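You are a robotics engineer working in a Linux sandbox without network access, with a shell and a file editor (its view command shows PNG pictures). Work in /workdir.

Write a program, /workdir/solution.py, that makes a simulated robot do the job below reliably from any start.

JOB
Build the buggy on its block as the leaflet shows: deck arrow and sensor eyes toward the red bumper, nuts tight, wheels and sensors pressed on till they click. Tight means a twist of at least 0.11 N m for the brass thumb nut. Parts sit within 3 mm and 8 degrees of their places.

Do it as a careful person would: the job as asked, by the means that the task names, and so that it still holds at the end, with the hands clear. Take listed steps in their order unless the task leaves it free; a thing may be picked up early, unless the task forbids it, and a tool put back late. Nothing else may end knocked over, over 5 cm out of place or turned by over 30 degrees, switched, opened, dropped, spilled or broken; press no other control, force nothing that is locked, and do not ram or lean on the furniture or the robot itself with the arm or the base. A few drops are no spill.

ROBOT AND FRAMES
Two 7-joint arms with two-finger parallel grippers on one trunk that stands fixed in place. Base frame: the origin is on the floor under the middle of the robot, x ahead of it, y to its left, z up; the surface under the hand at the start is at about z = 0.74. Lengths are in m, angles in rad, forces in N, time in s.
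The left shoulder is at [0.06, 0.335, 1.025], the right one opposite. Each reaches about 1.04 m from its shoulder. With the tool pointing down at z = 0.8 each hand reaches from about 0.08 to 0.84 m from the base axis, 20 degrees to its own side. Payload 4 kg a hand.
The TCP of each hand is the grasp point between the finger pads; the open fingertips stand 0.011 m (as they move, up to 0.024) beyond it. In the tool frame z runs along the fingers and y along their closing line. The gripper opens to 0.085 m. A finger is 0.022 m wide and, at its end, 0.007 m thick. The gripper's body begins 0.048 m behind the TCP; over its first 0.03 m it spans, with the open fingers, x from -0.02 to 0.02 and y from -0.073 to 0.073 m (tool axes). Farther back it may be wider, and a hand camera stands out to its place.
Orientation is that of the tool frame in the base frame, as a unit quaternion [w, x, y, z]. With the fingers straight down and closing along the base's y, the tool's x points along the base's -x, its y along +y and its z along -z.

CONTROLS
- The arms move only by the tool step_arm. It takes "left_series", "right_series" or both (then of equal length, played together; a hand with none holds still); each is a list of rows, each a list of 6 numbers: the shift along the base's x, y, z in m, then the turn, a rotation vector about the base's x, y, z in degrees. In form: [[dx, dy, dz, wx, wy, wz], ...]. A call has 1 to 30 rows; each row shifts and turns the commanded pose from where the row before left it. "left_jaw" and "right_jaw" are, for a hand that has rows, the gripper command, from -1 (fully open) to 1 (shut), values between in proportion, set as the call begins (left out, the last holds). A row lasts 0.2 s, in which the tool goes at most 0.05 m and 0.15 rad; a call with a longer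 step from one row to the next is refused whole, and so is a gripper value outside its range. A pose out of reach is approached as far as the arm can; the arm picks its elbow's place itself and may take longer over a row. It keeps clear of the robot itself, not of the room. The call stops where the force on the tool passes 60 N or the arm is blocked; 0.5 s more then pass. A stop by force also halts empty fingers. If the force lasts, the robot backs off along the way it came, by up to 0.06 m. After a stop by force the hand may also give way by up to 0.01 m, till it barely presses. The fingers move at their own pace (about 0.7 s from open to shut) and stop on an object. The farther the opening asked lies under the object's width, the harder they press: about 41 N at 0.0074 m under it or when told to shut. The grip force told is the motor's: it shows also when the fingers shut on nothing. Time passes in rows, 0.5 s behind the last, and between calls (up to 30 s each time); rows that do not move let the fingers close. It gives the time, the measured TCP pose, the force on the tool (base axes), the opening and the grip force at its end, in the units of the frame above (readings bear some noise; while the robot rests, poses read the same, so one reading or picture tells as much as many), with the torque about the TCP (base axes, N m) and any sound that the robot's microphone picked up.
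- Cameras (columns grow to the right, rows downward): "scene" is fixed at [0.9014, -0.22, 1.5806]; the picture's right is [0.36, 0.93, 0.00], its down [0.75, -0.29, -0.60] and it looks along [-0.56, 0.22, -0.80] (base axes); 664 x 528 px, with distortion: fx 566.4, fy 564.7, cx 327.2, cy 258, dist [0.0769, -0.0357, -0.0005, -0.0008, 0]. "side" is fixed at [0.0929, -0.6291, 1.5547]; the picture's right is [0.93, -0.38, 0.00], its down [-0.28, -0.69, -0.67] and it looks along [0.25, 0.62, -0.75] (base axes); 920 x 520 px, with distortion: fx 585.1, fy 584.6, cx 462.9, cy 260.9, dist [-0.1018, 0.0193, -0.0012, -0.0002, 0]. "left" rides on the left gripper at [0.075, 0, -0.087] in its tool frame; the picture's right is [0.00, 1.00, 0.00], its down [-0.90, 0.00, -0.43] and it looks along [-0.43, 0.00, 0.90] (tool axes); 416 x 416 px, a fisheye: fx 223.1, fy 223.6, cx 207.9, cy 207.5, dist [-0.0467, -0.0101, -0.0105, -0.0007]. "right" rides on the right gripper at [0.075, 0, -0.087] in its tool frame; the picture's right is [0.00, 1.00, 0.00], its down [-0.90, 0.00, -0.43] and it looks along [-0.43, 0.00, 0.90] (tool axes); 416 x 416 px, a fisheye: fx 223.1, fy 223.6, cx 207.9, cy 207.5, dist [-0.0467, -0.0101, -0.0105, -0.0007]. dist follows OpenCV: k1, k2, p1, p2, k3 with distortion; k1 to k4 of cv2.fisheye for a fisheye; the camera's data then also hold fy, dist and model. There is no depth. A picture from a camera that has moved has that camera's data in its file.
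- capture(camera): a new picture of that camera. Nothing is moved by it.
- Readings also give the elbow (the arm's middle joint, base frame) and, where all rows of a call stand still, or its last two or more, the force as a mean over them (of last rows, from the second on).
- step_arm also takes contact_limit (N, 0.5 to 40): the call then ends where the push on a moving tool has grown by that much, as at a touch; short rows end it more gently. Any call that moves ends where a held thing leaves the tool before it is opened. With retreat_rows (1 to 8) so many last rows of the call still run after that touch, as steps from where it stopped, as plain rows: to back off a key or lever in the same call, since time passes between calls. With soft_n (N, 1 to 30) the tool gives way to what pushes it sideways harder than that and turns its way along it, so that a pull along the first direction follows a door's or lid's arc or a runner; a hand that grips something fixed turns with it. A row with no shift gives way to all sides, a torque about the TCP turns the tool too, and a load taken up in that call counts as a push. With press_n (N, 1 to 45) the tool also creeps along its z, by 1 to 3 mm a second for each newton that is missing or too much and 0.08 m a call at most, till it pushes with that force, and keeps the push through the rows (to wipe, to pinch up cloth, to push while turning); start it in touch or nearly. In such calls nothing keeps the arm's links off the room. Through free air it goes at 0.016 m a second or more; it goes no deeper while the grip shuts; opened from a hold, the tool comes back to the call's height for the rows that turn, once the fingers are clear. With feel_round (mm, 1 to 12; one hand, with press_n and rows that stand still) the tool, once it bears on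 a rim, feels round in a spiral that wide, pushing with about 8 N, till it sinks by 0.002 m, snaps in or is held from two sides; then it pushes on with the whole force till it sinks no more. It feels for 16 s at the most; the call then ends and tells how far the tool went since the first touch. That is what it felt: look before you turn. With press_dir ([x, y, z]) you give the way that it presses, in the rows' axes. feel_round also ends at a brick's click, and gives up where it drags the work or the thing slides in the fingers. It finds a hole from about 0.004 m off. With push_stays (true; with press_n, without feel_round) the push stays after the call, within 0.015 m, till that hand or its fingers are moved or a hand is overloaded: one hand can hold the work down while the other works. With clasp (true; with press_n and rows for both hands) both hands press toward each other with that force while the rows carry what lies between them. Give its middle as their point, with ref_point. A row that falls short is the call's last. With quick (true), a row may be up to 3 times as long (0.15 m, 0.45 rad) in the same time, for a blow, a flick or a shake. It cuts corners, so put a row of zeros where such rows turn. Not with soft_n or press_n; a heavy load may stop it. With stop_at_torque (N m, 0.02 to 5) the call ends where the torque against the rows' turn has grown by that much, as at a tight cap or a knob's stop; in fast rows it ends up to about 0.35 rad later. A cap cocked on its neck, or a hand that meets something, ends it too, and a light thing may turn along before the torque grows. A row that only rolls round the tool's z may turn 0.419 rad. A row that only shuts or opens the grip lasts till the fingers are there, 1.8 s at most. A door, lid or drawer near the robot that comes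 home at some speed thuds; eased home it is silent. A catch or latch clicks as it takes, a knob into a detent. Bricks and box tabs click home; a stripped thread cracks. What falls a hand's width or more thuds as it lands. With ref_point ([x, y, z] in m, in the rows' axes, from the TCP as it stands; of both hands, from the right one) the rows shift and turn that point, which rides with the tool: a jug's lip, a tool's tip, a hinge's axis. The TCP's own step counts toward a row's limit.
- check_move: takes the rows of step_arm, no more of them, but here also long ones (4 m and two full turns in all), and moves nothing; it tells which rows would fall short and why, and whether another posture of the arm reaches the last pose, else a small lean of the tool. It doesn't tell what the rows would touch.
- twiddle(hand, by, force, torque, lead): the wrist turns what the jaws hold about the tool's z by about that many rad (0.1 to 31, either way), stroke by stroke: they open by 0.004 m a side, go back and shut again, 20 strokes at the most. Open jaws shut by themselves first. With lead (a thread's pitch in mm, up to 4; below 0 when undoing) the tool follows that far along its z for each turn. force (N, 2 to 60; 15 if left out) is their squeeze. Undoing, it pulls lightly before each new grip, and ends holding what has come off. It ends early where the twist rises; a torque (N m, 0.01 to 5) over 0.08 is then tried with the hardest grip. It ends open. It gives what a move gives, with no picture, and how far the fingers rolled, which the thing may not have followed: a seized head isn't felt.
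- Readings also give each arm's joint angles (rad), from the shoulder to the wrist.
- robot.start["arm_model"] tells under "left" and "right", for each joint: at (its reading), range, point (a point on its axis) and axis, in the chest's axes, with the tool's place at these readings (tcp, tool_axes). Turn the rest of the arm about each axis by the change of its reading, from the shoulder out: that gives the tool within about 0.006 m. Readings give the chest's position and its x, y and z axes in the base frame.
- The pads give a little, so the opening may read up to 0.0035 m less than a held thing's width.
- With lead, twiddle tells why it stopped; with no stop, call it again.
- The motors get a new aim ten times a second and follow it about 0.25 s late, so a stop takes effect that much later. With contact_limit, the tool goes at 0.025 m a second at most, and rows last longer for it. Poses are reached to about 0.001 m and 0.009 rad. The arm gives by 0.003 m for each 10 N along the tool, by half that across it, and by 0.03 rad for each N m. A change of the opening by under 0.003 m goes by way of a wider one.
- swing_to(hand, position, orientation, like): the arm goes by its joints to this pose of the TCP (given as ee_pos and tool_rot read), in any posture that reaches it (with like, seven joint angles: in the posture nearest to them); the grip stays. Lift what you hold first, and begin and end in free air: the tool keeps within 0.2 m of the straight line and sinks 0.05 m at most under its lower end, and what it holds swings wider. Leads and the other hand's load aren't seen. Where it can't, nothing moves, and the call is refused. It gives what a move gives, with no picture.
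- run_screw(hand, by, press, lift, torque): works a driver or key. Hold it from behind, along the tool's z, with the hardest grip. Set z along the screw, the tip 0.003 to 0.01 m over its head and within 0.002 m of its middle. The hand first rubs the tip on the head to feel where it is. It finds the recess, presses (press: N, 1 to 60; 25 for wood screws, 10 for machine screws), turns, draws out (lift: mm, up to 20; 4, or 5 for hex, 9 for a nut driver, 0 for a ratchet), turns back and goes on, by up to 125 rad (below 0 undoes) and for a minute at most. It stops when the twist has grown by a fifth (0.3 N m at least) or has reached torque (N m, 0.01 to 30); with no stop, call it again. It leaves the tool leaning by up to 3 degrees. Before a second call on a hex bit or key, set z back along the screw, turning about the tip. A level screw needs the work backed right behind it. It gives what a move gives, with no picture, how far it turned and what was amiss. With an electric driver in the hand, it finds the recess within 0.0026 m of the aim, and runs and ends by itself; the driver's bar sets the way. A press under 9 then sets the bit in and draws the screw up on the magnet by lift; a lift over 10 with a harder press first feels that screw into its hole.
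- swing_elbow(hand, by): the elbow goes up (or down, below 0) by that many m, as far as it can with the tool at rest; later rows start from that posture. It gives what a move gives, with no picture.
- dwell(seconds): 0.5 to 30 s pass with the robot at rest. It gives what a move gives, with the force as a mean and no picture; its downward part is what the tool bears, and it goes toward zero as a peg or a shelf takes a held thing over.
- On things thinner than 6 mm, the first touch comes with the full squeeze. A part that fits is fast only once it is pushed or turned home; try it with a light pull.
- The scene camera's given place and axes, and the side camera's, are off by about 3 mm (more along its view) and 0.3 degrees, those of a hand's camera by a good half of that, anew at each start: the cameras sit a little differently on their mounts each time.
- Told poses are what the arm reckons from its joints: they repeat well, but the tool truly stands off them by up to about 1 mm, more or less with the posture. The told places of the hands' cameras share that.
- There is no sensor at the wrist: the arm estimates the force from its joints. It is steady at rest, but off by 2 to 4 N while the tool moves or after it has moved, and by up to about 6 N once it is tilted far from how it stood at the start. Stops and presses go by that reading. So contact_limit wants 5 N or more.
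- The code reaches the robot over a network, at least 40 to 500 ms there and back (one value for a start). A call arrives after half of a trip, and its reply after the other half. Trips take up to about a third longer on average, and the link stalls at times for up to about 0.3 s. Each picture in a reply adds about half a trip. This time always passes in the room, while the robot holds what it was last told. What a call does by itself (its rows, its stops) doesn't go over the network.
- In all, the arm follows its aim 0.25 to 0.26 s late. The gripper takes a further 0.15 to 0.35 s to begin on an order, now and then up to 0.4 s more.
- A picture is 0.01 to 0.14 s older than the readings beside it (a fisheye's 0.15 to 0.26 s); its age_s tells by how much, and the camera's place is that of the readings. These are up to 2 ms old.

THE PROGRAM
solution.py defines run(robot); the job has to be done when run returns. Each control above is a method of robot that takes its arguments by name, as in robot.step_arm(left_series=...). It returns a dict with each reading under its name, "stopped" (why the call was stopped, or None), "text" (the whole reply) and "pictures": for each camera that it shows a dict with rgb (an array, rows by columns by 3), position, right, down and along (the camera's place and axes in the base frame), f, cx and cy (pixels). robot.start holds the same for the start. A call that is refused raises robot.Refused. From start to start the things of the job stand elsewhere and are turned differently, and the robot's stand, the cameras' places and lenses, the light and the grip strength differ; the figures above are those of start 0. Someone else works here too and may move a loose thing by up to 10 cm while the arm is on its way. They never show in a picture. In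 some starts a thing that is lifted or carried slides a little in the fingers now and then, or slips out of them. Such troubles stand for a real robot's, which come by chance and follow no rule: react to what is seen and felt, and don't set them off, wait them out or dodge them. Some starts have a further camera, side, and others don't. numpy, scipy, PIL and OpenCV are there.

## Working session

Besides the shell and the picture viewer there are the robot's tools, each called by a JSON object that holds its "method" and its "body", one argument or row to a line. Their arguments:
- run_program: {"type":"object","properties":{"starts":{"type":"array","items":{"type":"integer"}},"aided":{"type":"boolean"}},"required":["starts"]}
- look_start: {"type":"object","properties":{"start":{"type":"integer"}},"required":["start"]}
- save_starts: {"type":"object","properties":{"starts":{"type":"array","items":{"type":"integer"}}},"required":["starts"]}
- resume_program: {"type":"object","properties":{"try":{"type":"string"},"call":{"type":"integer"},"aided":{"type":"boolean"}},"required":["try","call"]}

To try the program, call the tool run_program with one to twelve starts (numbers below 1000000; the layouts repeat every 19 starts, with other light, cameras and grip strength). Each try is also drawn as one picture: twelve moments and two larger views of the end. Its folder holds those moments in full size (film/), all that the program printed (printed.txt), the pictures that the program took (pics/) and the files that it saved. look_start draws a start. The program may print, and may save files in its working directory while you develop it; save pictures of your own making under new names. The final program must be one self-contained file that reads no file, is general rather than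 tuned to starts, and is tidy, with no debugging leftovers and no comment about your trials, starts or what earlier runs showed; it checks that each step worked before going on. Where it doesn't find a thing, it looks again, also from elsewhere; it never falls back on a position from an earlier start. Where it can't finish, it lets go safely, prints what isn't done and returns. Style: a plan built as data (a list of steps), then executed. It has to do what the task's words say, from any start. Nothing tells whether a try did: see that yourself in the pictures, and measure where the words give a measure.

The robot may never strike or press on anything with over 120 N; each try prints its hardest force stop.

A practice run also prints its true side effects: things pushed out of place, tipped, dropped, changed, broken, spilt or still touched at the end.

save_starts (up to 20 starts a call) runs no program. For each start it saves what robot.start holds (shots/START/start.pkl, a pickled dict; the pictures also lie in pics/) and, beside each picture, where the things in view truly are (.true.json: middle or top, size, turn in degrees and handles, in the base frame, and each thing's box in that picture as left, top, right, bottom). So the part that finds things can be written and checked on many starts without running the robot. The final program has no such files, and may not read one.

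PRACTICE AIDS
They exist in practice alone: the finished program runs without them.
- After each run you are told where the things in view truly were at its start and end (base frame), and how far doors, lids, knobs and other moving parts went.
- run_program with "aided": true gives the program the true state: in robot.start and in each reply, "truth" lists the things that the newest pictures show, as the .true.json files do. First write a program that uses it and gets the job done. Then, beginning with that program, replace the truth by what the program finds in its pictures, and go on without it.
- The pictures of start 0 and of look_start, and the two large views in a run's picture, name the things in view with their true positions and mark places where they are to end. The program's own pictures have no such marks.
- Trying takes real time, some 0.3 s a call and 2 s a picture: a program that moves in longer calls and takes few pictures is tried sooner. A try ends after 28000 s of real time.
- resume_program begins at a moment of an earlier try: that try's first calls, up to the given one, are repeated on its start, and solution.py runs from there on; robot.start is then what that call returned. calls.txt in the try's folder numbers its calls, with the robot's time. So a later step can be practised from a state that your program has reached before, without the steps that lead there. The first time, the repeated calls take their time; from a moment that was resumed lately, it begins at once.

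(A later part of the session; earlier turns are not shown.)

{"method": "run_program", "body": {
  "starts": [2,4,5]
}}

```text
start 2: the program ran to its end; ended at 88 s after 49 calls; force stops 0; side effects: none; picture: runs/006_start2/film.png
truly, at the start (base frame, m): purple drive battery middle [0.364, 0.297, 0.754], turned -97.0 degrees; yellow gear motor middle [0.461, 0.109, 0.759], turned 90.0 degrees; white deck spacer middle [0.317, 0.163, 0.751], turned 91.0 degrees; yellow gear motor middle [0.529, 0.109, 0.759], turned 90.0 degrees; white deck spacer middle [0.311, -0.145, 0.751], turned -10.0 degrees; yellow gear motor middle [0.461, 0.215, 0.759], turned -90.0 degrees; white deck spacer middle [0.674, -0.253, 0.751], turned -85.0 degrees; yellow gear motor middle [0.529, 0.214, 0.759], turned -90.0 degrees; white deck spacer middle [0.305, -0.331, 0.751], turned -14.0 degrees; orange buggy deck middle [0.49, -0.302, 0.776], turned -90.0 degrees; white-rimmed road wheel middle [0.612, 0.116, 0.778], turned -90.0 degrees; white-rimmed road wheel middle [0.612, 0.211, 0.778], turned -90.0 degrees; white-rimmed road wheel middle [0.612, -0.254, 0.778], turned -90.0 degrees; white-rimmed road wheel middle [0.612, -0.349, 0.778], turned -90.0 degrees; brass thumb nut middle [0.461, -0.063, 0.753], turned -41.0 degrees; brass thumb nut middle [0.674, -0.101, 0.748], turned -70.0 degrees
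truly, at the end (base frame, m): purple drive battery middle [0.364, 0.297, 0.754], turned -97.0 degrees; yellow gear motor middle [0.462, 0.109, 0.759], turned 90.0 degrees; white deck spacer middle [0.317, 0.163, 0.751], turned 91.0 degrees; yellow gear motor middle [0.529, 0.109, 0.759], turned 90.0 degrees; white deck spacer middle [0.311, -0.145, 0.751], turned -10.0 degrees; yellow gear motor middle [0.462, 0.215, 0.759], turned -90.0 degrees; white deck spacer middle [0.674, -0.253, 0.751], turned -85.0 degrees; yellow gear motor middle [0.529, 0.214, 0.759], turned -90.0 degrees; white deck spacer middle [0.305, -0.331, 0.751], turned -14.0 degrees; orange buggy deck middle [0.49, -0.302, 0.776], turned -90.0 degrees; white-rimmed road wheel middle [0.612, 0.116, 0.778], turned -90.0 degrees; white-rimmed road wheel middle [0.612, 0.211, 0.778], turned -90.0 degrees; white-rimmed road wheel middle [0.612, -0.254, 0.778], turned -90.0 degrees; white-rimmed road wheel middle [0.612, -0.349, 0.778], turned -90.0 degrees; brass thumb nut middle [0.461, -0.063, 0.753], turned -41.0 degrees; brass thumb nut middle [0.674, -0.101, 0.748], turned -70.0 degrees
.  81. 107.  59.  89.   1.] [0.4038, -0.446, 1.2382] 
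right survey [ 0.408 -0.359  0.93 ] 270 (0, 0, 0) True 37.8 [ 0.41 51.83 95.35] [124. -68.  69. 116.  61.  98.  24.] [0.286, -0.645, 1.1889] 
right survey [ 0.618 -0.359  0.93 ] 270 (0, 0, 0) True 40.3 [ 0.59 68.64 93.32] [143. -70.  84.  74.  72. 101.  51.] [0.3809, -0.5569, 1.1749] 
right survey [ 0.618 -0.129  0.93 ] 270 (0, 0, 0) True 42.9 [ 0.63 72.92 70.32] [170. -69.  90.  64.  71. 100.  34.] [0.4459, -0.3858, 1.1821] 
right None [ 0.42 -0.56  1.02] 180 (0, 0, 0) True 46.3 [ 0.52 72.15 33.22] [100. -55.  77.  92.  54. 100. -19.] [0.127, -0.664, 1.2719] 
left cal [ 0.573 -0.027  0.849] 50 (0, 0, 0) True 50.6 [  0.64  67.81 -94.73] [ 25.  55. -24.  59.  21.  69.  83.] [0.3761, 0.192, 1.266] 
left cal [ 0.528 -0.052  0.864] 100 (25, 0, 0) True 54.1 [  0.71 100.44 -32.38] [46. 66. -5. 34. 21. 99. 31.] [0.3301, 0.057, 1.1959] 
left cal [ 0.49  -0.042  0.849] 150 (0, 0, 0) True 57.5 [ 0.59 59.35 11.29] [ 39.  46.  -3.  76.   3.  59. -13.] [0.2971, 0.1461, 1.319] 
left cal [ 0.486 -0.055  0.85 ] 200 (-25, 0, 0) True 61.0 [ 0.51 38.34 24.58] [ 25.  41. -10.  94. -26.  36. -31.] [0.31, 0.221, 1.3451] 
left cal [ 0.519 -0.121  0.849] 250 (0, 0, 0) True 64.4 [  0.66  71.22 114.88] [  53.   56.   22.   55.  -19.   72. -104.] [0.2771, 0.0531, 1.256] 
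left None [ 0.538 -0.069  0.834] 250 (0, 0, 0) True 66.4 [  0.64  65.56 110.3 ] [ 49.  54.  21.  62. -19.  67. -99.] [0.289, 0.0749, 1.2689] 
left None [ 0.538 -0.069  0.805] 250 (0, 0, 0) True 67.5 [  0.63  62.08 110.3 ] [ 49.  56.  21.  63. -19.  63. -98.] [0.2951, 0.069, 1.2562] 
touch [ 0.5391 -0.0698  0.7992] [0.  0.6 0.7]
left None [ 0.538 -0.069  0.874] 250 (0, 0, 0) True 71.2 [  0.65  70.72 110.3 ] [  49.   52.   22.   60.  -18.   72. -100.] [0.281, 0.083, 1.2841] 
left survey [ 0.408 -0.009  0.93 ] 90 (0, 0, 0) True 76.3 [  0.53  61.83 -45.2 ] [ 32.  31. -19.  89.  11.  62.  36.] [0.247, 0.2211, 1.3859] 
left survey [0.408 0.221 0.93 ] 90 (0, 0, 0) True 79.0 [  0.42  52.86 -71.73] [  2.  17. -18. 111.   6.  53.  66.] [0.1802, 0.331, 1.4279] 
left survey [0.618 0.221 0.93 ] 90 (0, 0, 0) True 81.4 [  0.61  70.41 -78.38] [  4.  41. -14.  69.   9.  70.  73.] [0.3359, 0.3169, 1.342] 
left survey [ 0.618 -0.009  0.93 ] 90 (0, 0, 0) True 84.0 [  0.69  84.57 -58.26] [ 27.  54. -12.  42.  10.  84.  54.] [0.367, 0.1791, 1.2701] 
left None [0.42 0.42 1.02] 180 (0, 0, 0) True 88.1 [  0.48  69.7  -13.26] [ -6.  10.  10. 100.  -2.  69.  17.] [0.1332, 0.3431, 1.4391]

start 4: the program ran to its end; ended at 102 s after 49 calls; force stops 0; side effects: none; picture: runs/006_start4/film.png
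truly, at the start (base frame, m): purple drive battery middle [0.357, 0.275, 0.757], turned 103.0 degrees; yellow gear motor middle [0.461, 0.16, 0.759], turned 90.0 degrees; white deck spacer middle [0.297, 0.005, 0.751], turned -66.0 degrees; yellow gear motor middle [0.529, 0.16, 0.759], turned 90.0 degrees; white deck spacer middle [0.358, -0.031, 0.759], turned 93.0 degrees; yellow gear motor middle [0.461, 0.265, 0.759], turned -90.0 degrees; white deck spacer middle [0.337, -0.221, 0.759], turned 123.0 degrees; yellow gear motor middle [0.529, 0.265, 0.759], turned -90.0 degrees; white deck spacer middle [0.357, 0.108, 0.759], turned -3.0 degrees; orange buggy deck middle [0.49, -0.252, 0.776], turned -90.0 degrees; white-rimmed road wheel middle [0.612, 0.166, 0.778], turned -90.0 degrees; white-rimmed road wheel middle [0.612, 0.261, 0.778], turned -90.0 degrees; white-rimmed road wheel middle [0.612, -0.204, 0.778], turned -90.0 degrees; white-rimmed road wheel middle [0.612, -0.299, 0.778], turned -90.0 degrees; brass thumb nut middle [0.297, 0.179, 0.745], turned 65.0 degrees; brass thumb nut middle [0.567, 0.13, 0.753], turned 15.0 degrees
truly, at the end (base frame, m): purple drive battery middle [0.357, 0.275, 0.757], turned 103.0 degrees; yellow gear motor middle [0.462, 0.16, 0.759], turned 90.0 degrees; white deck spacer middle [0.297, 0.005, 0.751], turned -66.0 degrees; yellow gear motor middle [0.529, 0.16, 0.759], turned 90.0 degrees; white deck spacer middle [0.358, -0.031, 0.759], turned 93.0 degrees; yellow gear motor middle [0.462, 0.265, 0.759], turned -90.0 degrees; white deck spacer middle [0.337, -0.221, 0.759], turned 123.0 degrees; yellow gear motor middle [0.529, 0.265, 0.759], turned -90.0 degrees; white deck spacer middle [0.357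, 0.108, 0.759], turned -3.0 degrees; orange buggy deck middle [0.49, -0.252, 0.776], turned -90.0 degrees; white-rimmed road wheel middle [0.612, 0.166, 0.778], turned -90.0 degrees; white-rimmed road wheel middle [0.612, 0.261, 0.778], turned -90.0 degrees; white-rimmed road wheel middle [0.612, -0.204, 0.778], turned -90.0 degrees; white-rimmed road wheel middle [0.612, -0.299, 0.778], turned -90.0 degrees; brass thumb nut middle [0.297, 0.179, 0.745], turned 65.0 degrees; brass thumb nut middle [0.567, 0.13, 0.753], turned 15.0 degrees
0, 0) True 41.6 [ 0.48 56.9  53.45] [ 10.  28. -37. 100.  19.  59.  35.] [0.2509, -0.3032, 1.3989] 
right survey [ 0.405 -0.309  0.93 ] 270 (0, 0, 0) True 44.7 [ 0.41 51.84 85.7 ] [-28.  18. -39. 114.  14.  53.  72.] [0.167, -0.3951, 1.4269] 
right survey [ 0.615 -0.309  0.93 ] 270 (0, 0, 0) True 47.7 [ 0.6  68.8  87.32] [-14.  43. -32.  72.  22.  72.  72.] [0.332, -0.4059, 1.337] 
right survey [ 0.615 -0.079  0.93 ] 270 (0, 0, 0) True 50.9 [ 0.65 76.4  65.25] [ 12.  50. -29.  57.  22.  78.  53.] [0.3721, -0.2701, 1.3011] 
right None [ 0.42 -0.56  1.02] 180 (0, 0, 0) True 55.1 [ 0.52 72.08 31.94] [-38.  18.  -7.  90.   2.  72.  31.] [0.158, -0.4151, 1.4252] 
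left cal [0.57  0.023 0.848] 50 (0, 0, 0) True 59.6 [  0.61  63.   -98.47] [ 20.  51. -23.  68.  20.  64.  86.] [0.3688, 0.224, 1.2902] 
left cal [ 0.525 -0.002  0.864] 100 (25, 0, 0) True 63.6 [  0.67  90.39 -32.09] [44. 59. -2. 50. 19. 90. 31.] [0.322, 0.084, 1.244] 
left cal [0.487 0.008 0.848] 150 (0, 0, 0) True 67.6 [ 0.55 54.92  7.49] [37. 42.  0. 84.  0. 55. -7.] [0.286, 0.165, 1.339] 
left cal [ 0.483 -0.005  0.849] 200 (-25, 0, 0) True 71.6 [ 0.48 37.94 16.96] [ 22.  38.  -6.  99. -32.  36. -21.] [0.3011, 0.2381, 1.3571] 
left cal [ 0.516 -0.071  0.848] 250 (0, 0, 0) True 75.6 [  0.62  64.92 111.74] [ 54.  52.  26.  66. -22.  67. -97.] [0.263, 0.0661, 1.2821] 
left None [ 0.535 -0.019  0.833] 250 (0, 0, 0) True 78.1 [  0.6   60.26 106.8 ] [ 49.  51.  25.  72. -22.  63. -91.] [0.28, 0.0871, 1.2889] 
left None [ 0.535 -0.019  0.804] 250 (0, 0, 0) True 79.4 [  0.6  56.7 106.8] [ 49.  53.  25.  73. -23.  59. -90.] [0.287, 0.0811, 1.2771] 
touch [ 0.5354 -0.0206  0.799 ] [ 0.7 -1.6  0.1]
left None [ 0.535 -0.019  0.873] 250 (0, 0, 0) True 82.9 [  0.61  65.49 106.8 ] [ 49.  48.  27.  69. -21.  67. -93.] [0.268, 0.0959, 1.306] 
left survey [0.405 0.041 0.93 ] 90 (0, 0, 0) True 88.2 [  0.5   58.7  -49.43] [ 29.  27. -15.  96.   8.  59.  43.] [0.2271, 0.2441, 1.4009] 
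left survey [0.405 0.271 0.93 ] 90 (0, 0, 0) True 91.4 [  0.41  52.03 -79.35] [  1.  15. -10. 114.   3.  52.  77.] [0.1649, 0.334, 1.4319] 
left survey [0.615 0.271 0.93 ] 90 (0, 0, 0) True 94.5 [  0.6   69.06 -83.34] [ 1. 39. -8. 72.  6. 69. 80.] [0.3269, 0.329, 1.3499] 
left survey [0.615 0.041 0.93 ] 90 (0, 0, 0) True 97.6 [  0.66  79.13 -62.  ] [25. 49. -7. 52.  5. 79. 59.] [0.3522, 0.2031, 1.3001] 
left None [0.42 0.42 1.02] 180 (0, 0, 0) True 101.7 [  0.48  69.65 -13.24] [ -1.  10.  16. 101.  -3.  69.  17.] [0.1349, 0.3371, 1.439]

start 5: the program ran to its end; ended at 81 s after 49 calls; force stops 0; side effects: none; picture: runs/006_start5/film.png
truly, at the start (base frame, m): purple drive battery middle [0.41, 0.335, 0.749], turned -83.0 degrees; yellow gear motor middle [0.461, 0.11, 0.759], turned 90.0 degrees; white deck spacer middle [0.445, -0.007, 0.759], turned 6.0 degrees; yellow gear motor middle [0.528, 0.11, 0.759], turned 90.0 degrees; white deck spacer middle [0.313, -0.173, 0.746], turned 87.0 degrees; yellow gear motor middle [0.461, 0.215, 0.759], turned -90.0 degrees; white deck spacer middle [0.313, -0.025, 0.751], turned 60.0 degrees; yellow gear motor middle [0.528, 0.215, 0.759], turned -90.0 degrees; white deck spacer middle [0.42, 0.096, 0.759], turned -165.0 degrees; orange buggy deck middle [0.49, -0.302, 0.776], turned -90.0 degrees; white-rimmed road wheel middle [0.611, 0.117, 0.778], turned -90.0 degrees; white-rimmed road wheel middle [0.611, 0.212, 0.778], turned -90.0 degrees; white-rimmed road wheel middle [0.612, -0.253, 0.778], turned -90.0 degrees; white-rimmed road wheel middle [0.612, -0.348, 0.778], turned -90.0 degrees; brass thumb nut middle [0.368, -0.242, 0.753], turned 65.0 degrees; brass thumb nut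 middle [0.362, -0.351, 0.753], turned 1.0 degrees
truly, at the end (base frame, m): purple drive battery middle [0.41, 0.335, 0.749], turned -83.0 degrees; yellow gear motor middle [0.461, 0.11, 0.759], turned 90.0 degrees; white deck spacer middle [0.445, -0.007, 0.759], turned 6.0 degrees; yellow gear motor middle [0.528, 0.11, 0.759], turned 90.0 degrees; white deck spacer middle [0.313, -0.173, 0.746], turned 87.0 degrees; yellow gear motor middle [0.461, 0.215, 0.759], turned -90.0 degrees; white deck spacer middle [0.313, -0.025, 0.751], turned 60.0 degrees; yellow gear motor middle [0.528, 0.215, 0.759], turned -90.0 degrees; white deck spacer middle [0.42, 0.096, 0.759], turned -165.0 degrees; orange buggy deck middle [0.49, -0.302, 0.776], turned -90.0 degrees; white-rimmed road wheel middle [0.611, 0.117, 0.778], turned -90.0 degrees; white-rimmed road wheel middle [0.611, 0.212, 0.778], turned -90.0 degrees; white-rimmed road wheel middle [0.612, -0.253, 0.778], turned -90.0 degrees; white-rimmed road wheel middle [0.612, -0.348, 0.778], turned -90.0 degrees; brass thumb nut middle [0.368, -0.242, 0.753], turned 65.0 degrees; brass thumb nut middle [0.362, -0.351, 0.753], turned 1.0 degrees
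41.] [0.2331, -0.358, 1.4067] 
right survey [ 0.403 -0.384  0.93 ] 270 (0, 0, 0) True 36.6 [ 0.41 51.98 98.02] [-46.  20. -48. 113.  18.  54.  80.] [0.1529, -0.438, 1.4211] 
right survey [ 0.613 -0.384  0.93 ] 270 (0, 0, 0) True 38.7 [ 0.6  68.96 95.  ] [-25.  45. -40.  71.  28.  74.  76.] [0.3222, -0.4621, 1.3262] 
right survey [ 0.613 -0.154  0.93 ] 270 (0, 0, 0) True 41.0 [ 0.62 72.38 71.89] [  0.  48. -38.  65.  28.  76.  55.] [0.3678, -0.3361, 1.3112] 
right None [ 0.42 -0.56  1.02] 180 (0, 0, 0) True 44.7 [ 0.52 72.18 31.86] [-46.  19. -18.  90.   6.  72.  27.] [0.1491, -0.4301, 1.4239] 
left cal [ 0.569 -0.052  0.847] 50 (0, 0, 0) True 48.9 [  0.65  69.56 -92.7 ] [ 28.  56. -22.  56.  20.  71.  83.] [0.3709, 0.171, 1.259] 
left cal [ 0.524 -0.076  0.863] 100 (25, 0, 0) True 52.1 [  0.72 106.49 -32.56] [ 48.  70.  -4.  23.  20. 105.  32.] [0.3271, 0.0369, 1.1659] 
left cal [ 0.486 -0.066  0.847] 150 (0, 0, 0) True 55.2 [ 0.6  61.01 13.38] [ 41.  47.  -3.  72.   3.  61. -15.] [0.2961, 0.1311, 1.3101] 
left cal [ 0.481 -0.079  0.848] 200 (-25, 0, 0) True 58.3 [ 0.52 38.01 27.99] [ 28.  41.  -9.  92. -26.  36. -34.] [0.3079, 0.206, 1.3411] 
left cal [ 0.514 -0.145  0.847] 250 (0, 0, 0) True 61.5 [  0.67  73.96 116.65] [  54.   59.   22.   50.  -19.   74. -107.] [0.276, 0.0421, 1.2418] 
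left None [ 0.533 -0.094  0.832] 250 (0, 0, 0) True 62.6 [  0.65  67.64 112.24] [  50.   56.   21.   58.  -19.   68. -101.] [0.287, 0.0641, 1.2589] 
left None [ 0.533 -0.094  0.803] 250 (0, 0, 0) True 63.4 [  0.64  64.19 112.24] [  50.   58.   21.   60.  -19.   65. -100.] [0.2919, 0.058, 1.248] 
touch [ 0.5341 -0.0954  0.8059] [ 0.2 -0.4  2.5]
left None [ 0.533 -0.094  0.872] 250 (0, 0, 0) True 66.5 [  0.66  72.79 112.24] [  50.   54.   22.   55.  -18.   75. -102.] [0.283, 0.0698, 1.269] 
left survey [ 0.403 -0.034  0.93 ] 90 (0, 0, 0) True 71.5 [  0.55  63.19 -42.87] [ 35.  32. -18.  86.  11.  62.  34.] [0.247, 0.2057, 1.381] 
left survey [0.403 0.196 0.93 ] 90 (0, 0, 0) True 73.8 [  0.43  53.08 -67.91] [  6.  17. -18. 111.   6.  52.  62.] [0.18, 0.323, 1.428] 
left survey [0.613 0.196 0.93 ] 90 (0, 0, 0) True 75.9 [  0.61  70.55 -75.87] [  6.  41. -13.  70.   9.  70.  70.] [0.333, 0.3052, 1.344] 
left survey [ 0.613 -0.034  0.93 ] 90 (0, 0, 0) True 78.3 [  0.7   86.85 -56.26] [ 30.  56. -12.  40.  10.  85.  53.] [0.365, 0.164, 1.263] 
left None [0.42 0.42 1.02] 180 (0, 0, 0) True 81.4 [  0.48  69.69 -13.26] [ -5.  10.  11. 101.  -2.  69.  16.] [0.1299, 0.3418, 1.4402]
```

```bash
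cd /workdir; ls runs runs/006*; cat runs/006*/printed.txt | cut -c1-420
```

```text
runs:
002_start0
003_start0
004_start0
005_start0
006_start2
006_start4
006_start5

runs/006_start2:
calls.txt
film
film.png
log.pkl
pics
printed.txt
solution.py

runs/006_start4:
calls.txt
film
film.png
log.pkl
pics
printed.txt
solution.py

runs/006_start5:
calls.txt
film
film.png
log.pkl
pics
printed.txt
solution.py
left None [0.42 0.42 1.02] 180 (0, 0, 0) True 5.2 [  0.48  69.7  -13.26] [ -8.  10.   8. 100.  -2.  69.  16.] [0.135, 0.3451, 1.439] 
right over [ 0.42 -0.1   1.03] 200 (0, 0, 0) True 10.4 [  0.53  73.73 -12.56] [169. -26. 118.  90.  24.  78. -34.] [0.2411, -0.349, 1.4042] 
chassis [ 0.53766827 -0.06919342  0.77351386] 0.34144252277559817 0.0
chassis [ 0.53764936 -0.06922204  0.77362419] 0.346483811293506 0.013445892
right cal [ 0.519 -0.018  0.849] 110 (0, 0, 0) False 14.3 [   0.57   56.54 -104.26] [ 175.  -67.   92.   85.   66.   90. -128.] [0.443, -0.3491, 1.198] f reach, approached as far as the arm can: row 9 (row 9: joint 1 at its end (1 is at the shoulder); short by 0.015 m and 0.105 rad)
right joints allow a turn about the tool's z of: [0.873, -5.236]
chest position: [-0.0001, -0.0, 1.0246]
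chest axes: [[1.0, 0.0, 0.0], [0.0, 1.0, 0.0], [0.0, 0.0, 1.0]]
right cal [ 0.486 -0.084  0.85 ] 160 (25, 0, 0) True 17.2 [ 0.45 39.77 -3.85] [151. -82.  81. 107.  75.  72. -99.] [0.4291, -0.5232, 1.0871] 
right cal [ 0.49  -0.097  0.849] 210 (0, 0, 0) True 20.7 [ 0.5  48.87  1.57] [167. -75.  86.  96.  75.  92. -54.] [0.457, -0.411, 1.139] 
right cal [ 0.528 -0.087  0.864] 260 (-25, 0, 0) False 22.8 [ 0.61 77.85 34.21] [175. -74.  91.  86.  75. 100. -31.] [0.4609, -0.3519, 1.1511] f reach, approached as far as the arm can: row 5 (row 5: joint 1 at its end (1 is at the shoulder); short by 0.003 m and 0.087 rad)
right joints allow a turn about the tool's z of: [2.443, -3.491]
chest position: [-0.0001, -0.0, 1.0246]
chest axes: [[1.0, 0.0, 0.0], [0.0, 1.0, 0.0], [0.0, 0.0, 1.0]]
right cal [ 0.573 -0.111  0.849] 310 (0, 0, 0) True 26.4 [  0.57  56.87 107.01] [168. -79.  85.  80.  80.  97.  61.] [0.465, -0.4019, 1.114] 
right None [ 0.538 -0.069  0.834] 310 (0, 0, 0) True 28.4 [  0.55  53.14 101.41] [173. -80.  85.  84.  80.  96.  52.] [0.4711, -0.3728, 1.1071] 
right None [ 0.538 -0.069  0.805] 310 (0, 0, 0) True 29.4 [  0.55  49.34 101.41] [172. -82.  87.  85.  82.  94.  52.] [0.474, -0.3738, 1.0899] 
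touch [ 0.538  -0.0686  0.7993] [ 0.  -0.7  1.5]
right None [ 0.538 -0.069  0.874] 310 (0, 0, 0) True 33.0 [  0.56  58.65 101.41] [173. -76.  84.  82.  77.  98.  54.] [0.4639, -0.3711, 1.136] 
right survey [ 0.408 -0.129  0.93 ] 270 (0, 0, 0) True 35.2 [ 0.45 54.66 60.04] [160. -60.  81. 107.  59.  89.   1.] [0.4038, -0.446, 1.2382] 
right survey [ 0.408 -0.359  0.93 ] 270 (0, 0, 0) True 37.8 [ 0.41 51.83 95.35] [124. -68.  69. 116.  61.  98.  24.] [0.286, -0.645, 1.1889] 
right survey [ 0.618 -0.359  0.93 ] 270 (0, 0, 0) True 40.3 [ 0.59 68.64 93.32] [143. -70.  84.  74.  72. 101.  51.] [0.3809, -0.5569, 1.1749] 
right survey [ 0.618 -0.129  0.93 ] 270 (0, 0, 0) True 42.9 [ 0.63 72.92 70.32] [170. -69.  90.  64.  71. 100.  34.] [0.4459, -0.3858, 1.1821] 
right None [ 0.42 -0.56  1.02] 180 (0, 0, 0) True 46.3 [ 0.52 72.15 33.22] [100. -55.  77.  92.  54. 100. -19.] [0.127, -0.664, 1.2719] 
left cal [ 0.573 -0.027  0.849] 50 (0, 0, 0) True 50.6 [  0.64  67.81 -94.73] [ 25.  55. -24.  59.  21.  69.  83.] [0.3761, 0.192, 1.266] 
left cal [ 0.528 -0.052  0.864] 100 (25, 0, 0) True 54.1 [  0.71 100.44 -32.38] [46. 66. -5. 34. 21. 99. 31.] [0.3301, 0.057, 1.1959] 
left cal [ 0.49  -0.042  0.849] 150 (0, 0, 0) True 57.5 [ 0.59 59.35 11.29] [ 39.  46.  -3.  76.   3.  59. -13.] [0.2971, 0.1461, 1.319] 
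left cal [ 0.486 -0.055  0.85 ] 200 (-25, 0, 0) True 61.0 [ 0.51 38.34 24.58] [ 25.  41. -10.  94. -26.  36. -31.] [0.31, 0.221, 1.3451] 
left cal [ 0.519 -0.121  0.849] 250 (0, 0, 0) True 64.4 [  0.66  71.22 114.88] [  53.   56.   22.   55.  -19.   72. -104.] [0.2771, 0.0531, 1.256] 
left None [ 0.538 -0.069  0.834] 250 (0, 0, 0) True 66.4 [  0.64  65.56 110.3 ] [ 49.  54.  21.  62. -19.  67. -99.] [0.289, 0.0749, 1.2689] 
left None [ 0.538 -0.069  0.805] 250 (0, 0, 0) True 67.5 [  0.63  62.08 110.3 ] [ 49.  56.  21.  63. -19.  63. -98.] [0.2951, 0.069, 1.2562] 
touch [ 0.5391 -0.0698  0.7992] [0.  0.6 0.7]
left None [ 0.538 -0.069  0.874] 250 (0, 0, 0) True 71.2 [  0.65  70.72 110.3 ] [  49.   52.   22.   60.  -18.   72. -100.] [0.281, 0.083, 1.2841] 
left survey [ 0.408 -0.009  0.93 ] 90 (0, 0, 0) True 76.3 [  0.53  61.83 -45.2 ] [ 32.  31. -19.  89.  11.  62.  36.] [0.247, 0.2211, 1.3859] 
left survey [0.408 0.221 0.93 ] 90 (0, 0, 0) True 79.0 [  0.42  52.86 -71.73] [  2.  17. -18. 111.   6.  53.  66.] [0.1802, 0.331, 1.4279] 
left survey [0.618 0.221 0.93 ] 90 (0, 0, 0) True 81.4 [  0.61  70.41 -78.38] [  4.  41. -14.  69.   9.  70.  73.] [0.3359, 0.3169, 1.342] 
left survey [ 0.618 -0.009  0.93 ] 90 (0, 0, 0) True 84.0 [  0.69  84.57 -58.26] [ 27.  54. -12.  42.  10.  84.  54.] [0.367, 0.1791, 1.2701] 
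left None [0.42 0.42 1.02] 180 (0, 0, 0) True 88.1 [  0.48  69.7  -13.26] [ -6.  10.  10. 100.  -2.  69.  17.] [0.1332, 0.3431, 1.4391] 
left None [0.42 0.42 1.02] 180 (0, 0, 0) True 5.2 [  0.48  69.65 -13.24] [ -6.  10.  10. 100.  -2.  69.  16.] [0.136, 0.3431, 1.4391] 
right over [ 0.42 -0.1   1.03] 200 (0, 0, 0) True 10.5 [  0.53  74.14 -13.13] [ 23.  18. -13.  89.   4.  74. -17.] [0.1789, -0.2848, 1.4261] 
chassis [ 0.53474277 -0.01930028  0.77313941] 0.42478285191704374 0.0
chassis [ 0.53474516 -0.0193229   0.77319799] 0.43406102418844217 0.009039999
right cal [0.516 0.032 0.848] 110 (0, 0, 0) True 15.6 [   0.6    61.3  -108.85] [  43.   47.    9.   72.   -8.   61. -103.] [0.2903, -0.1239, 1.31] 
right cal [ 0.483 -0.034  0.849] 160 (25, 0, 0) True 19.6 [  0.47  38.5  -11.52] [  4.  39. -25. 103. -14.  32. -32.] [0.3211, -0.316, 1.354] 
right cal [ 0.487 -0.047  0.848] 210 (0, 0, 0) True 23.5 [ 0.53 52.32 -4.  ] [ 21.  41. -20.  89.  16.  53. -16.] [0.317, -0.2349, 1.3441] 
right cal [ 0.525 -0.037  0.864] 260 (-25, 0, 0) True 27.5 [ 0.64 84.92 32.83] [ 34.  56. -21.  59.  33.  88.  24.] [0.3531, -0.1429, 1.2621] 
right cal [ 0.57  -0.061  0.848] 310 (0, 0, 0) True 31.5 [  0.59  60.35 101.79] [  8.  54. -42.  73.  36.  67.  78.] [0.394, -0.293, 1.2791] 
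right None [ 0.535 -0.019  0.833] 310 (0, 0, 0) True 34.0 [ 0.58 57.21 96.38] [ 13.  53. -41.  76.  36.  63.  72.] [0.388, -0.2619, 1.2802] 
right None [ 0.535 -0.019  0.804] 310 (0, 0, 0) True 35.2 [ 0.58 53.56 96.38] [ 13.  56. -39.  77.  37.  60.  71.] [0.3969, -0.2571, 1.2661] 
touch [ 0.5334 -0.0187  0.7989] [ 0.6 -0.8  0.9]
right None [ 0.535 -0.019  0.873] 310 (0, 0, 0) True 39.2 [ 0.59 62.53 96.38] [ 13.  50. -42.  74.  34.  68.  74.] [0.3748, -0.266, 1.2968] 
right survey [ 0.405 -0.079  0.93 ] 270 (0, 0, 0) True 41.6 [ 0.48 56.9  53.45] [ 10.  28. -37. 100.  19.  59.  35.] [0.2509, -0.3032, 1.3989] 
right survey [ 0.405 -0.309  0.93 ] 270 (0, 0, 0) True 44.7 [ 0.41 51.84 85.7 ] [-28.  18. -39. 114.  14.  53.  72.] [0.167, -0.3951, 1.4269] 
right survey [ 0.615 -0.309  0.93 ] 270 (0, 0, 0) True 47.7 [ 0.6  68.8  87.32] [-14.  43. -32.  72.  22.  72.  72.] [0.332, -0.4059, 1.337] 
right survey [ 0.615 -0.079  0.93 ] 270 (0, 0, 0) True 50.9 [ 0.65 76.4  65.25] [ 12.  50. -29.  57.  22.  78.  53.] [0.3721, -0.2701, 1.3011] 
right None [ 0.42 -0.56  1.02] 180 (0, 0, 0) True 55.1 [ 0.52 72.08 31.94] [-38.  18.  -7.  90.   2.  72.  31.] [0.158, -0.4151, 1.4252] 
left cal [0.57  0.023 0.848] 50 (0, 0, 0) True 59.6 [  0.61  63.   -98.47] [ 20.  51. -23.  68.  20.  64.  86.] [0.3688, 0.224, 1.2902] 
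left cal [ 0.525 -0.002  0.864] 100 (25, 0, 0) True 63.6 [  0.67  90.39 -32.09] [44. 59. -2. 50. 19. 90. 31.] [0.322, 0.084, 1.244] 
left cal [0.487 0.008 0.848] 150 (0, 0, 0) True 67.6 [ 0.55 54.92  7.49] [37. 42.  0. 84.  0. 55. -7.] [0.286, 0.165, 1.339] 
left cal [ 0.483 -0.005  0.849] 200 (-25, 0, 0) True 71.6 [ 0.48 37.94 16.96] [ 22.  38.  -6.  99. -32.  36. -21.] [0.3011, 0.2381, 1.3571] 
left cal [ 0.516 -0.071  0.848] 250 (0, 0, 0) True 75.6 [  0.62  64.92 111.74] [ 54.  52.  26.  66. -22.  67. -97.] [0.263, 0.0661, 1.2821] 
left None [ 0.535 -0.019  0.833] 250 (0, 0, 0) True 78.1 [  0.6   60.26 106.8 ] [ 49.  51.  25.  72. -22.  63. -91.] [0.28, 0.0871, 1.2889] 
left None [ 0.535 -0.019  0.804] 250 (0, 0, 0) True 79.4 [  0.6  56.7 106.8] [ 49.  53.  25.  73. -23.  59. -90.] [0.287, 0.0811, 1.2771] 
touch [ 0.5354 -0.0206  0.799 ] [ 0.7 -1.6  0.1]
left None [ 0.535 -0.019  0.873] 250 (0, 0, 0) True 82.9 [  0.61  65.49 106.8 ] [ 49.  48.  27.  69. -21.  67. -93.] [0.268, 0.0959, 1.306] 
left survey [0.405 0.041 0.93 ] 90 (0, 0, 0) True 88.2 [  0.5   58.7  -49.43] [ 29.  27. -15.  96.   8.  59.  43.] [0.2271, 0.2441, 1.4009] 
left survey [0.405 0.271 0.93 ] 90 (0, 0, 0) True 91.4 [  0.41  52.03 -79.35] [  1.  15. -10. 114.   3.  52.  77.] [0.1649, 0.334, 1.4319] 
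left survey [0.615 0.271 0.93 ] 90 (0, 0, 0) True 94.5 [  0.6   69.06 -83.34] [ 1. 39. -8. 72.  6. 69. 80.] [0.3269, 0.329, 1.3499] 
left survey [0.615 0.041 0.93 ] 90 (0, 0, 0) True 97.6 [  0.66  79.13 -62.  ] [25. 49. -7. 52.  5. 79. 59.] [0.3522, 0.2031, 1.3001] 
left None [0.42 0.42 1.02] 180 (0, 0, 0) True 101.7 [  0.48  69.65 -13.24] [ -1.  10.  16. 101.  -3.  69.  17.] [0.1349, 0.3371, 1.439] 
left None [0.42 0.42 1.02] 180 (0, 0, 0) True 5.0 [  0.48  69.69 -13.26] [ -5.  10.  11. 100.  -2.  70.  17.] [0.136, 0.3429, 1.4378] 
right over [ 0.42 -0.1   1.03] 200 (0, 0, 0) True 10.0 [  0.53  74.23 -13.03] [ 18.  19. -19.  88.   6.  74. -19.] [0.187, -0.294, 1.4239] 
chassis [ 0.53316569 -0.09376555  0.77234253] 0.16941105640154538 0.0
chassis [ 0.5331641  -0.09374141  0.77238464] 0.16927833716352977 0.0
right cal [ 0.514 -0.042  0.847] 110 (0, 0, 0) True 14.2 [   0.56   55.38 -102.73] [  35.   42.    4.   83.   -3.   55. -100.] [0.2931, -0.1739, 1.339] 
right cal [ 0.481 -0.108  0.848] 160 (25, 0, 0) True 17.3 [ 0.45 40.28 -1.75] [-10.  39. -32. 107.  -9.  33. -28.] [0.3142, -0.3801, 1.356] 
right cal [ 0.486 -0.121  0.847] 210 (0, 0, 0) True 20.4 [ 0.5 48.   3.4] [ 10.  38. -25.  97.  20.  50. -13.] [0.3131, -0.2919, 1.3589] 
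right cal [ 0.524 -0.111  0.863] 260 (-25, 0, 0) True 23.7 [ 0.6  76.08 34.83] [ 23.  51. -27.  72.  38.  83.  22.] [0.3609, -0.2061, 1.291] 
right cal [ 0.569 -0.136  0.847] 310 (0, 0, 0) True 26.8 [  0.56  56.09 108.66] [ -4.  52. -48.  81.  41.  65.  80.] [0.388, -0.3599, 1.2859] 
right None [ 0.533 -0.094  0.832] 310 (0, 0, 0) True 28.4 [  0.55  52.18 103.05] [  1.  52. -47.  85.  41.  61.  72.] [0.3871, -0.329, 1.29] 
right None [ 0.533 -0.094  0.803] 310 (0, 0, 0) True 29.2 [  0.54  48.35 103.05] [  2.  54. -45.  87.  43.  58.  71.] [0.396, -0.3258, 1.278] 
touch [ 0.5324 -0.0939  0.8061] [-1.  -1.3  2.8]
right None [ 0.533 -0.094  0.872] 310 (0, 0, 0) True 32.2 [  0.56  57.73 103.05] [  1.  49. -48.  83.  38.  66.  75.] [0.373, -0.3331, 1.3069] 
right survey [ 0.403 -0.154  0.93 ] 270 (0, 0, 0) True 34.2 [ 0.45 54.24 62.25] [ -7.  25. -46. 107.  21.  57.  41.] [0.2331, -0.358, 1.4067] 
right survey [ 0.403 -0.384  0.93 ] 270 (0, 0, 0) True 36.6 [ 0.41 51.98 98.02] [-46.  20. -48. 113.  18.  54.  80.] [0.1529, -0.438, 1.4211] 
right survey [ 0.613 -0.384  0.93 ] 270 (0, 0, 0) True 38.7 [ 0.6  68.96 95.  ] [-25.  45. -40.  71.  28.  74.  76.] [0.3222, -0.4621, 1.3262] 
right survey [ 0.613 -0.154  0.93 ] 270 (0, 0, 0) True 41.0 [ 0.62 72.38 71.89] [  0.  48. -38.  65.  28.  76.  55.] [0.3678, -0.3361, 1.3112] 
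right None [ 0.42 -0.56  1.02] 180 (0, 0, 0) True 44.7 [ 0.52 72.18 31.86] [-46.  19. -18.  90.   6.  72.  27.] [0.1491, -0.4301, 1.4239] 
left cal [ 0.569 -0.052  0.847] 50 (0, 0, 0) True 48.9 [  0.65  69.56 -92.7 ] [ 28.  56. -22.  56.  20.  71.  83.] [0.3709, 0.171, 1.259] 
left cal [ 0.524 -0.076  0.863] 100 (25, 0, 0) True 52.1 [  0.72 106.49 -32.56] [ 48.  70.  -4.  23.  20. 105.  32.] [0.3271, 0.0369, 1.1659] 
left cal [ 0.486 -0.066  0.847] 150 (0, 0, 0) True 55.2 [ 0.6  61.01 13.38] [ 41.  47.  -3.  72.   3.  61. -15.] [0.2961, 0.1311, 1.3101] 
left cal [ 0.481 -0.079  0.848] 200 (-25, 0, 0) True 58.3 [ 0.52 38.01 27.99] [ 28.  41.  -9.  92. -26.  36. -34.] [0.3079, 0.206, 1.3411] 
left cal [ 0.514 -0.145  0.847] 250 (0, 0, 0) True 61.5 [  0.67  73.96 116.65] [  54.   59.   22.   50.  -19.   74. -107.] [0.276, 0.0421, 1.2418] 
left None [ 0.533 -0.094  0.832] 250 (0, 0, 0) True 62.6 [  0.65  67.64 112.24] [  50.   56.   21.   58.  -19.   68. -101.] [0.287, 0.0641, 1.2589] 
left None [ 0.533 -0.094  0.803] 250 (0, 0, 0) True 63.4 [  0.64  64.19 112.24] [  50.   58.   21.   60.  -19.   65. -100.] [0.2919, 0.058, 1.248] 
touch [ 0.5341 -0.0954  0.8059] [ 0.2 -0.4  2.5]
left None [ 0.533 -0.094  0.872] 250 (0, 0, 0) True 66.5 [  0.66  72.79 112.24] [  50.   54.   22.   55.  -18.   75. -102.] [0.283, 0.0698, 1.269] 
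left survey [ 0.403 -0.034  0.93 ] 90 (0, 0, 0) True 71.5 [  0.55  63.19 -42.87] [ 35.  32. -18.  86.  11.  62.  34.] [0.247, 0.2057, 1.381] 
left survey [0.403 0.196 0.93 ] 90 (0, 0, 0) True 73.8 [  0.43  53.08 -67.91] [  6.  17. -18. 111.   6.  52.  62.] [0.18, 0.323, 1.428] 
left survey [0.613 0.196 0.93 ] 90 (0, 0, 0) True 75.9 [  0.61  70.55 -75.87] [  6.  41. -13.  70.   9.  70.  70.] [0.333, 0.3052, 1.344] 
left survey [ 0.613 -0.034  0.93 ] 90 (0, 0, 0) True 78.3 [  0.7   86.85 -56.26] [ 30.  56. -12.  40.  10.  85.  53.] [0.365, 0.164, 1.263] 
left None [0.42 0.42 1.02] 180 (0, 0, 0) True 81.4 [  0.48  69.69 -13.26] [ -5.  10.  11. 101.  -2.  69.  16.] [0.1299, 0.3418, 1.4402] 
```

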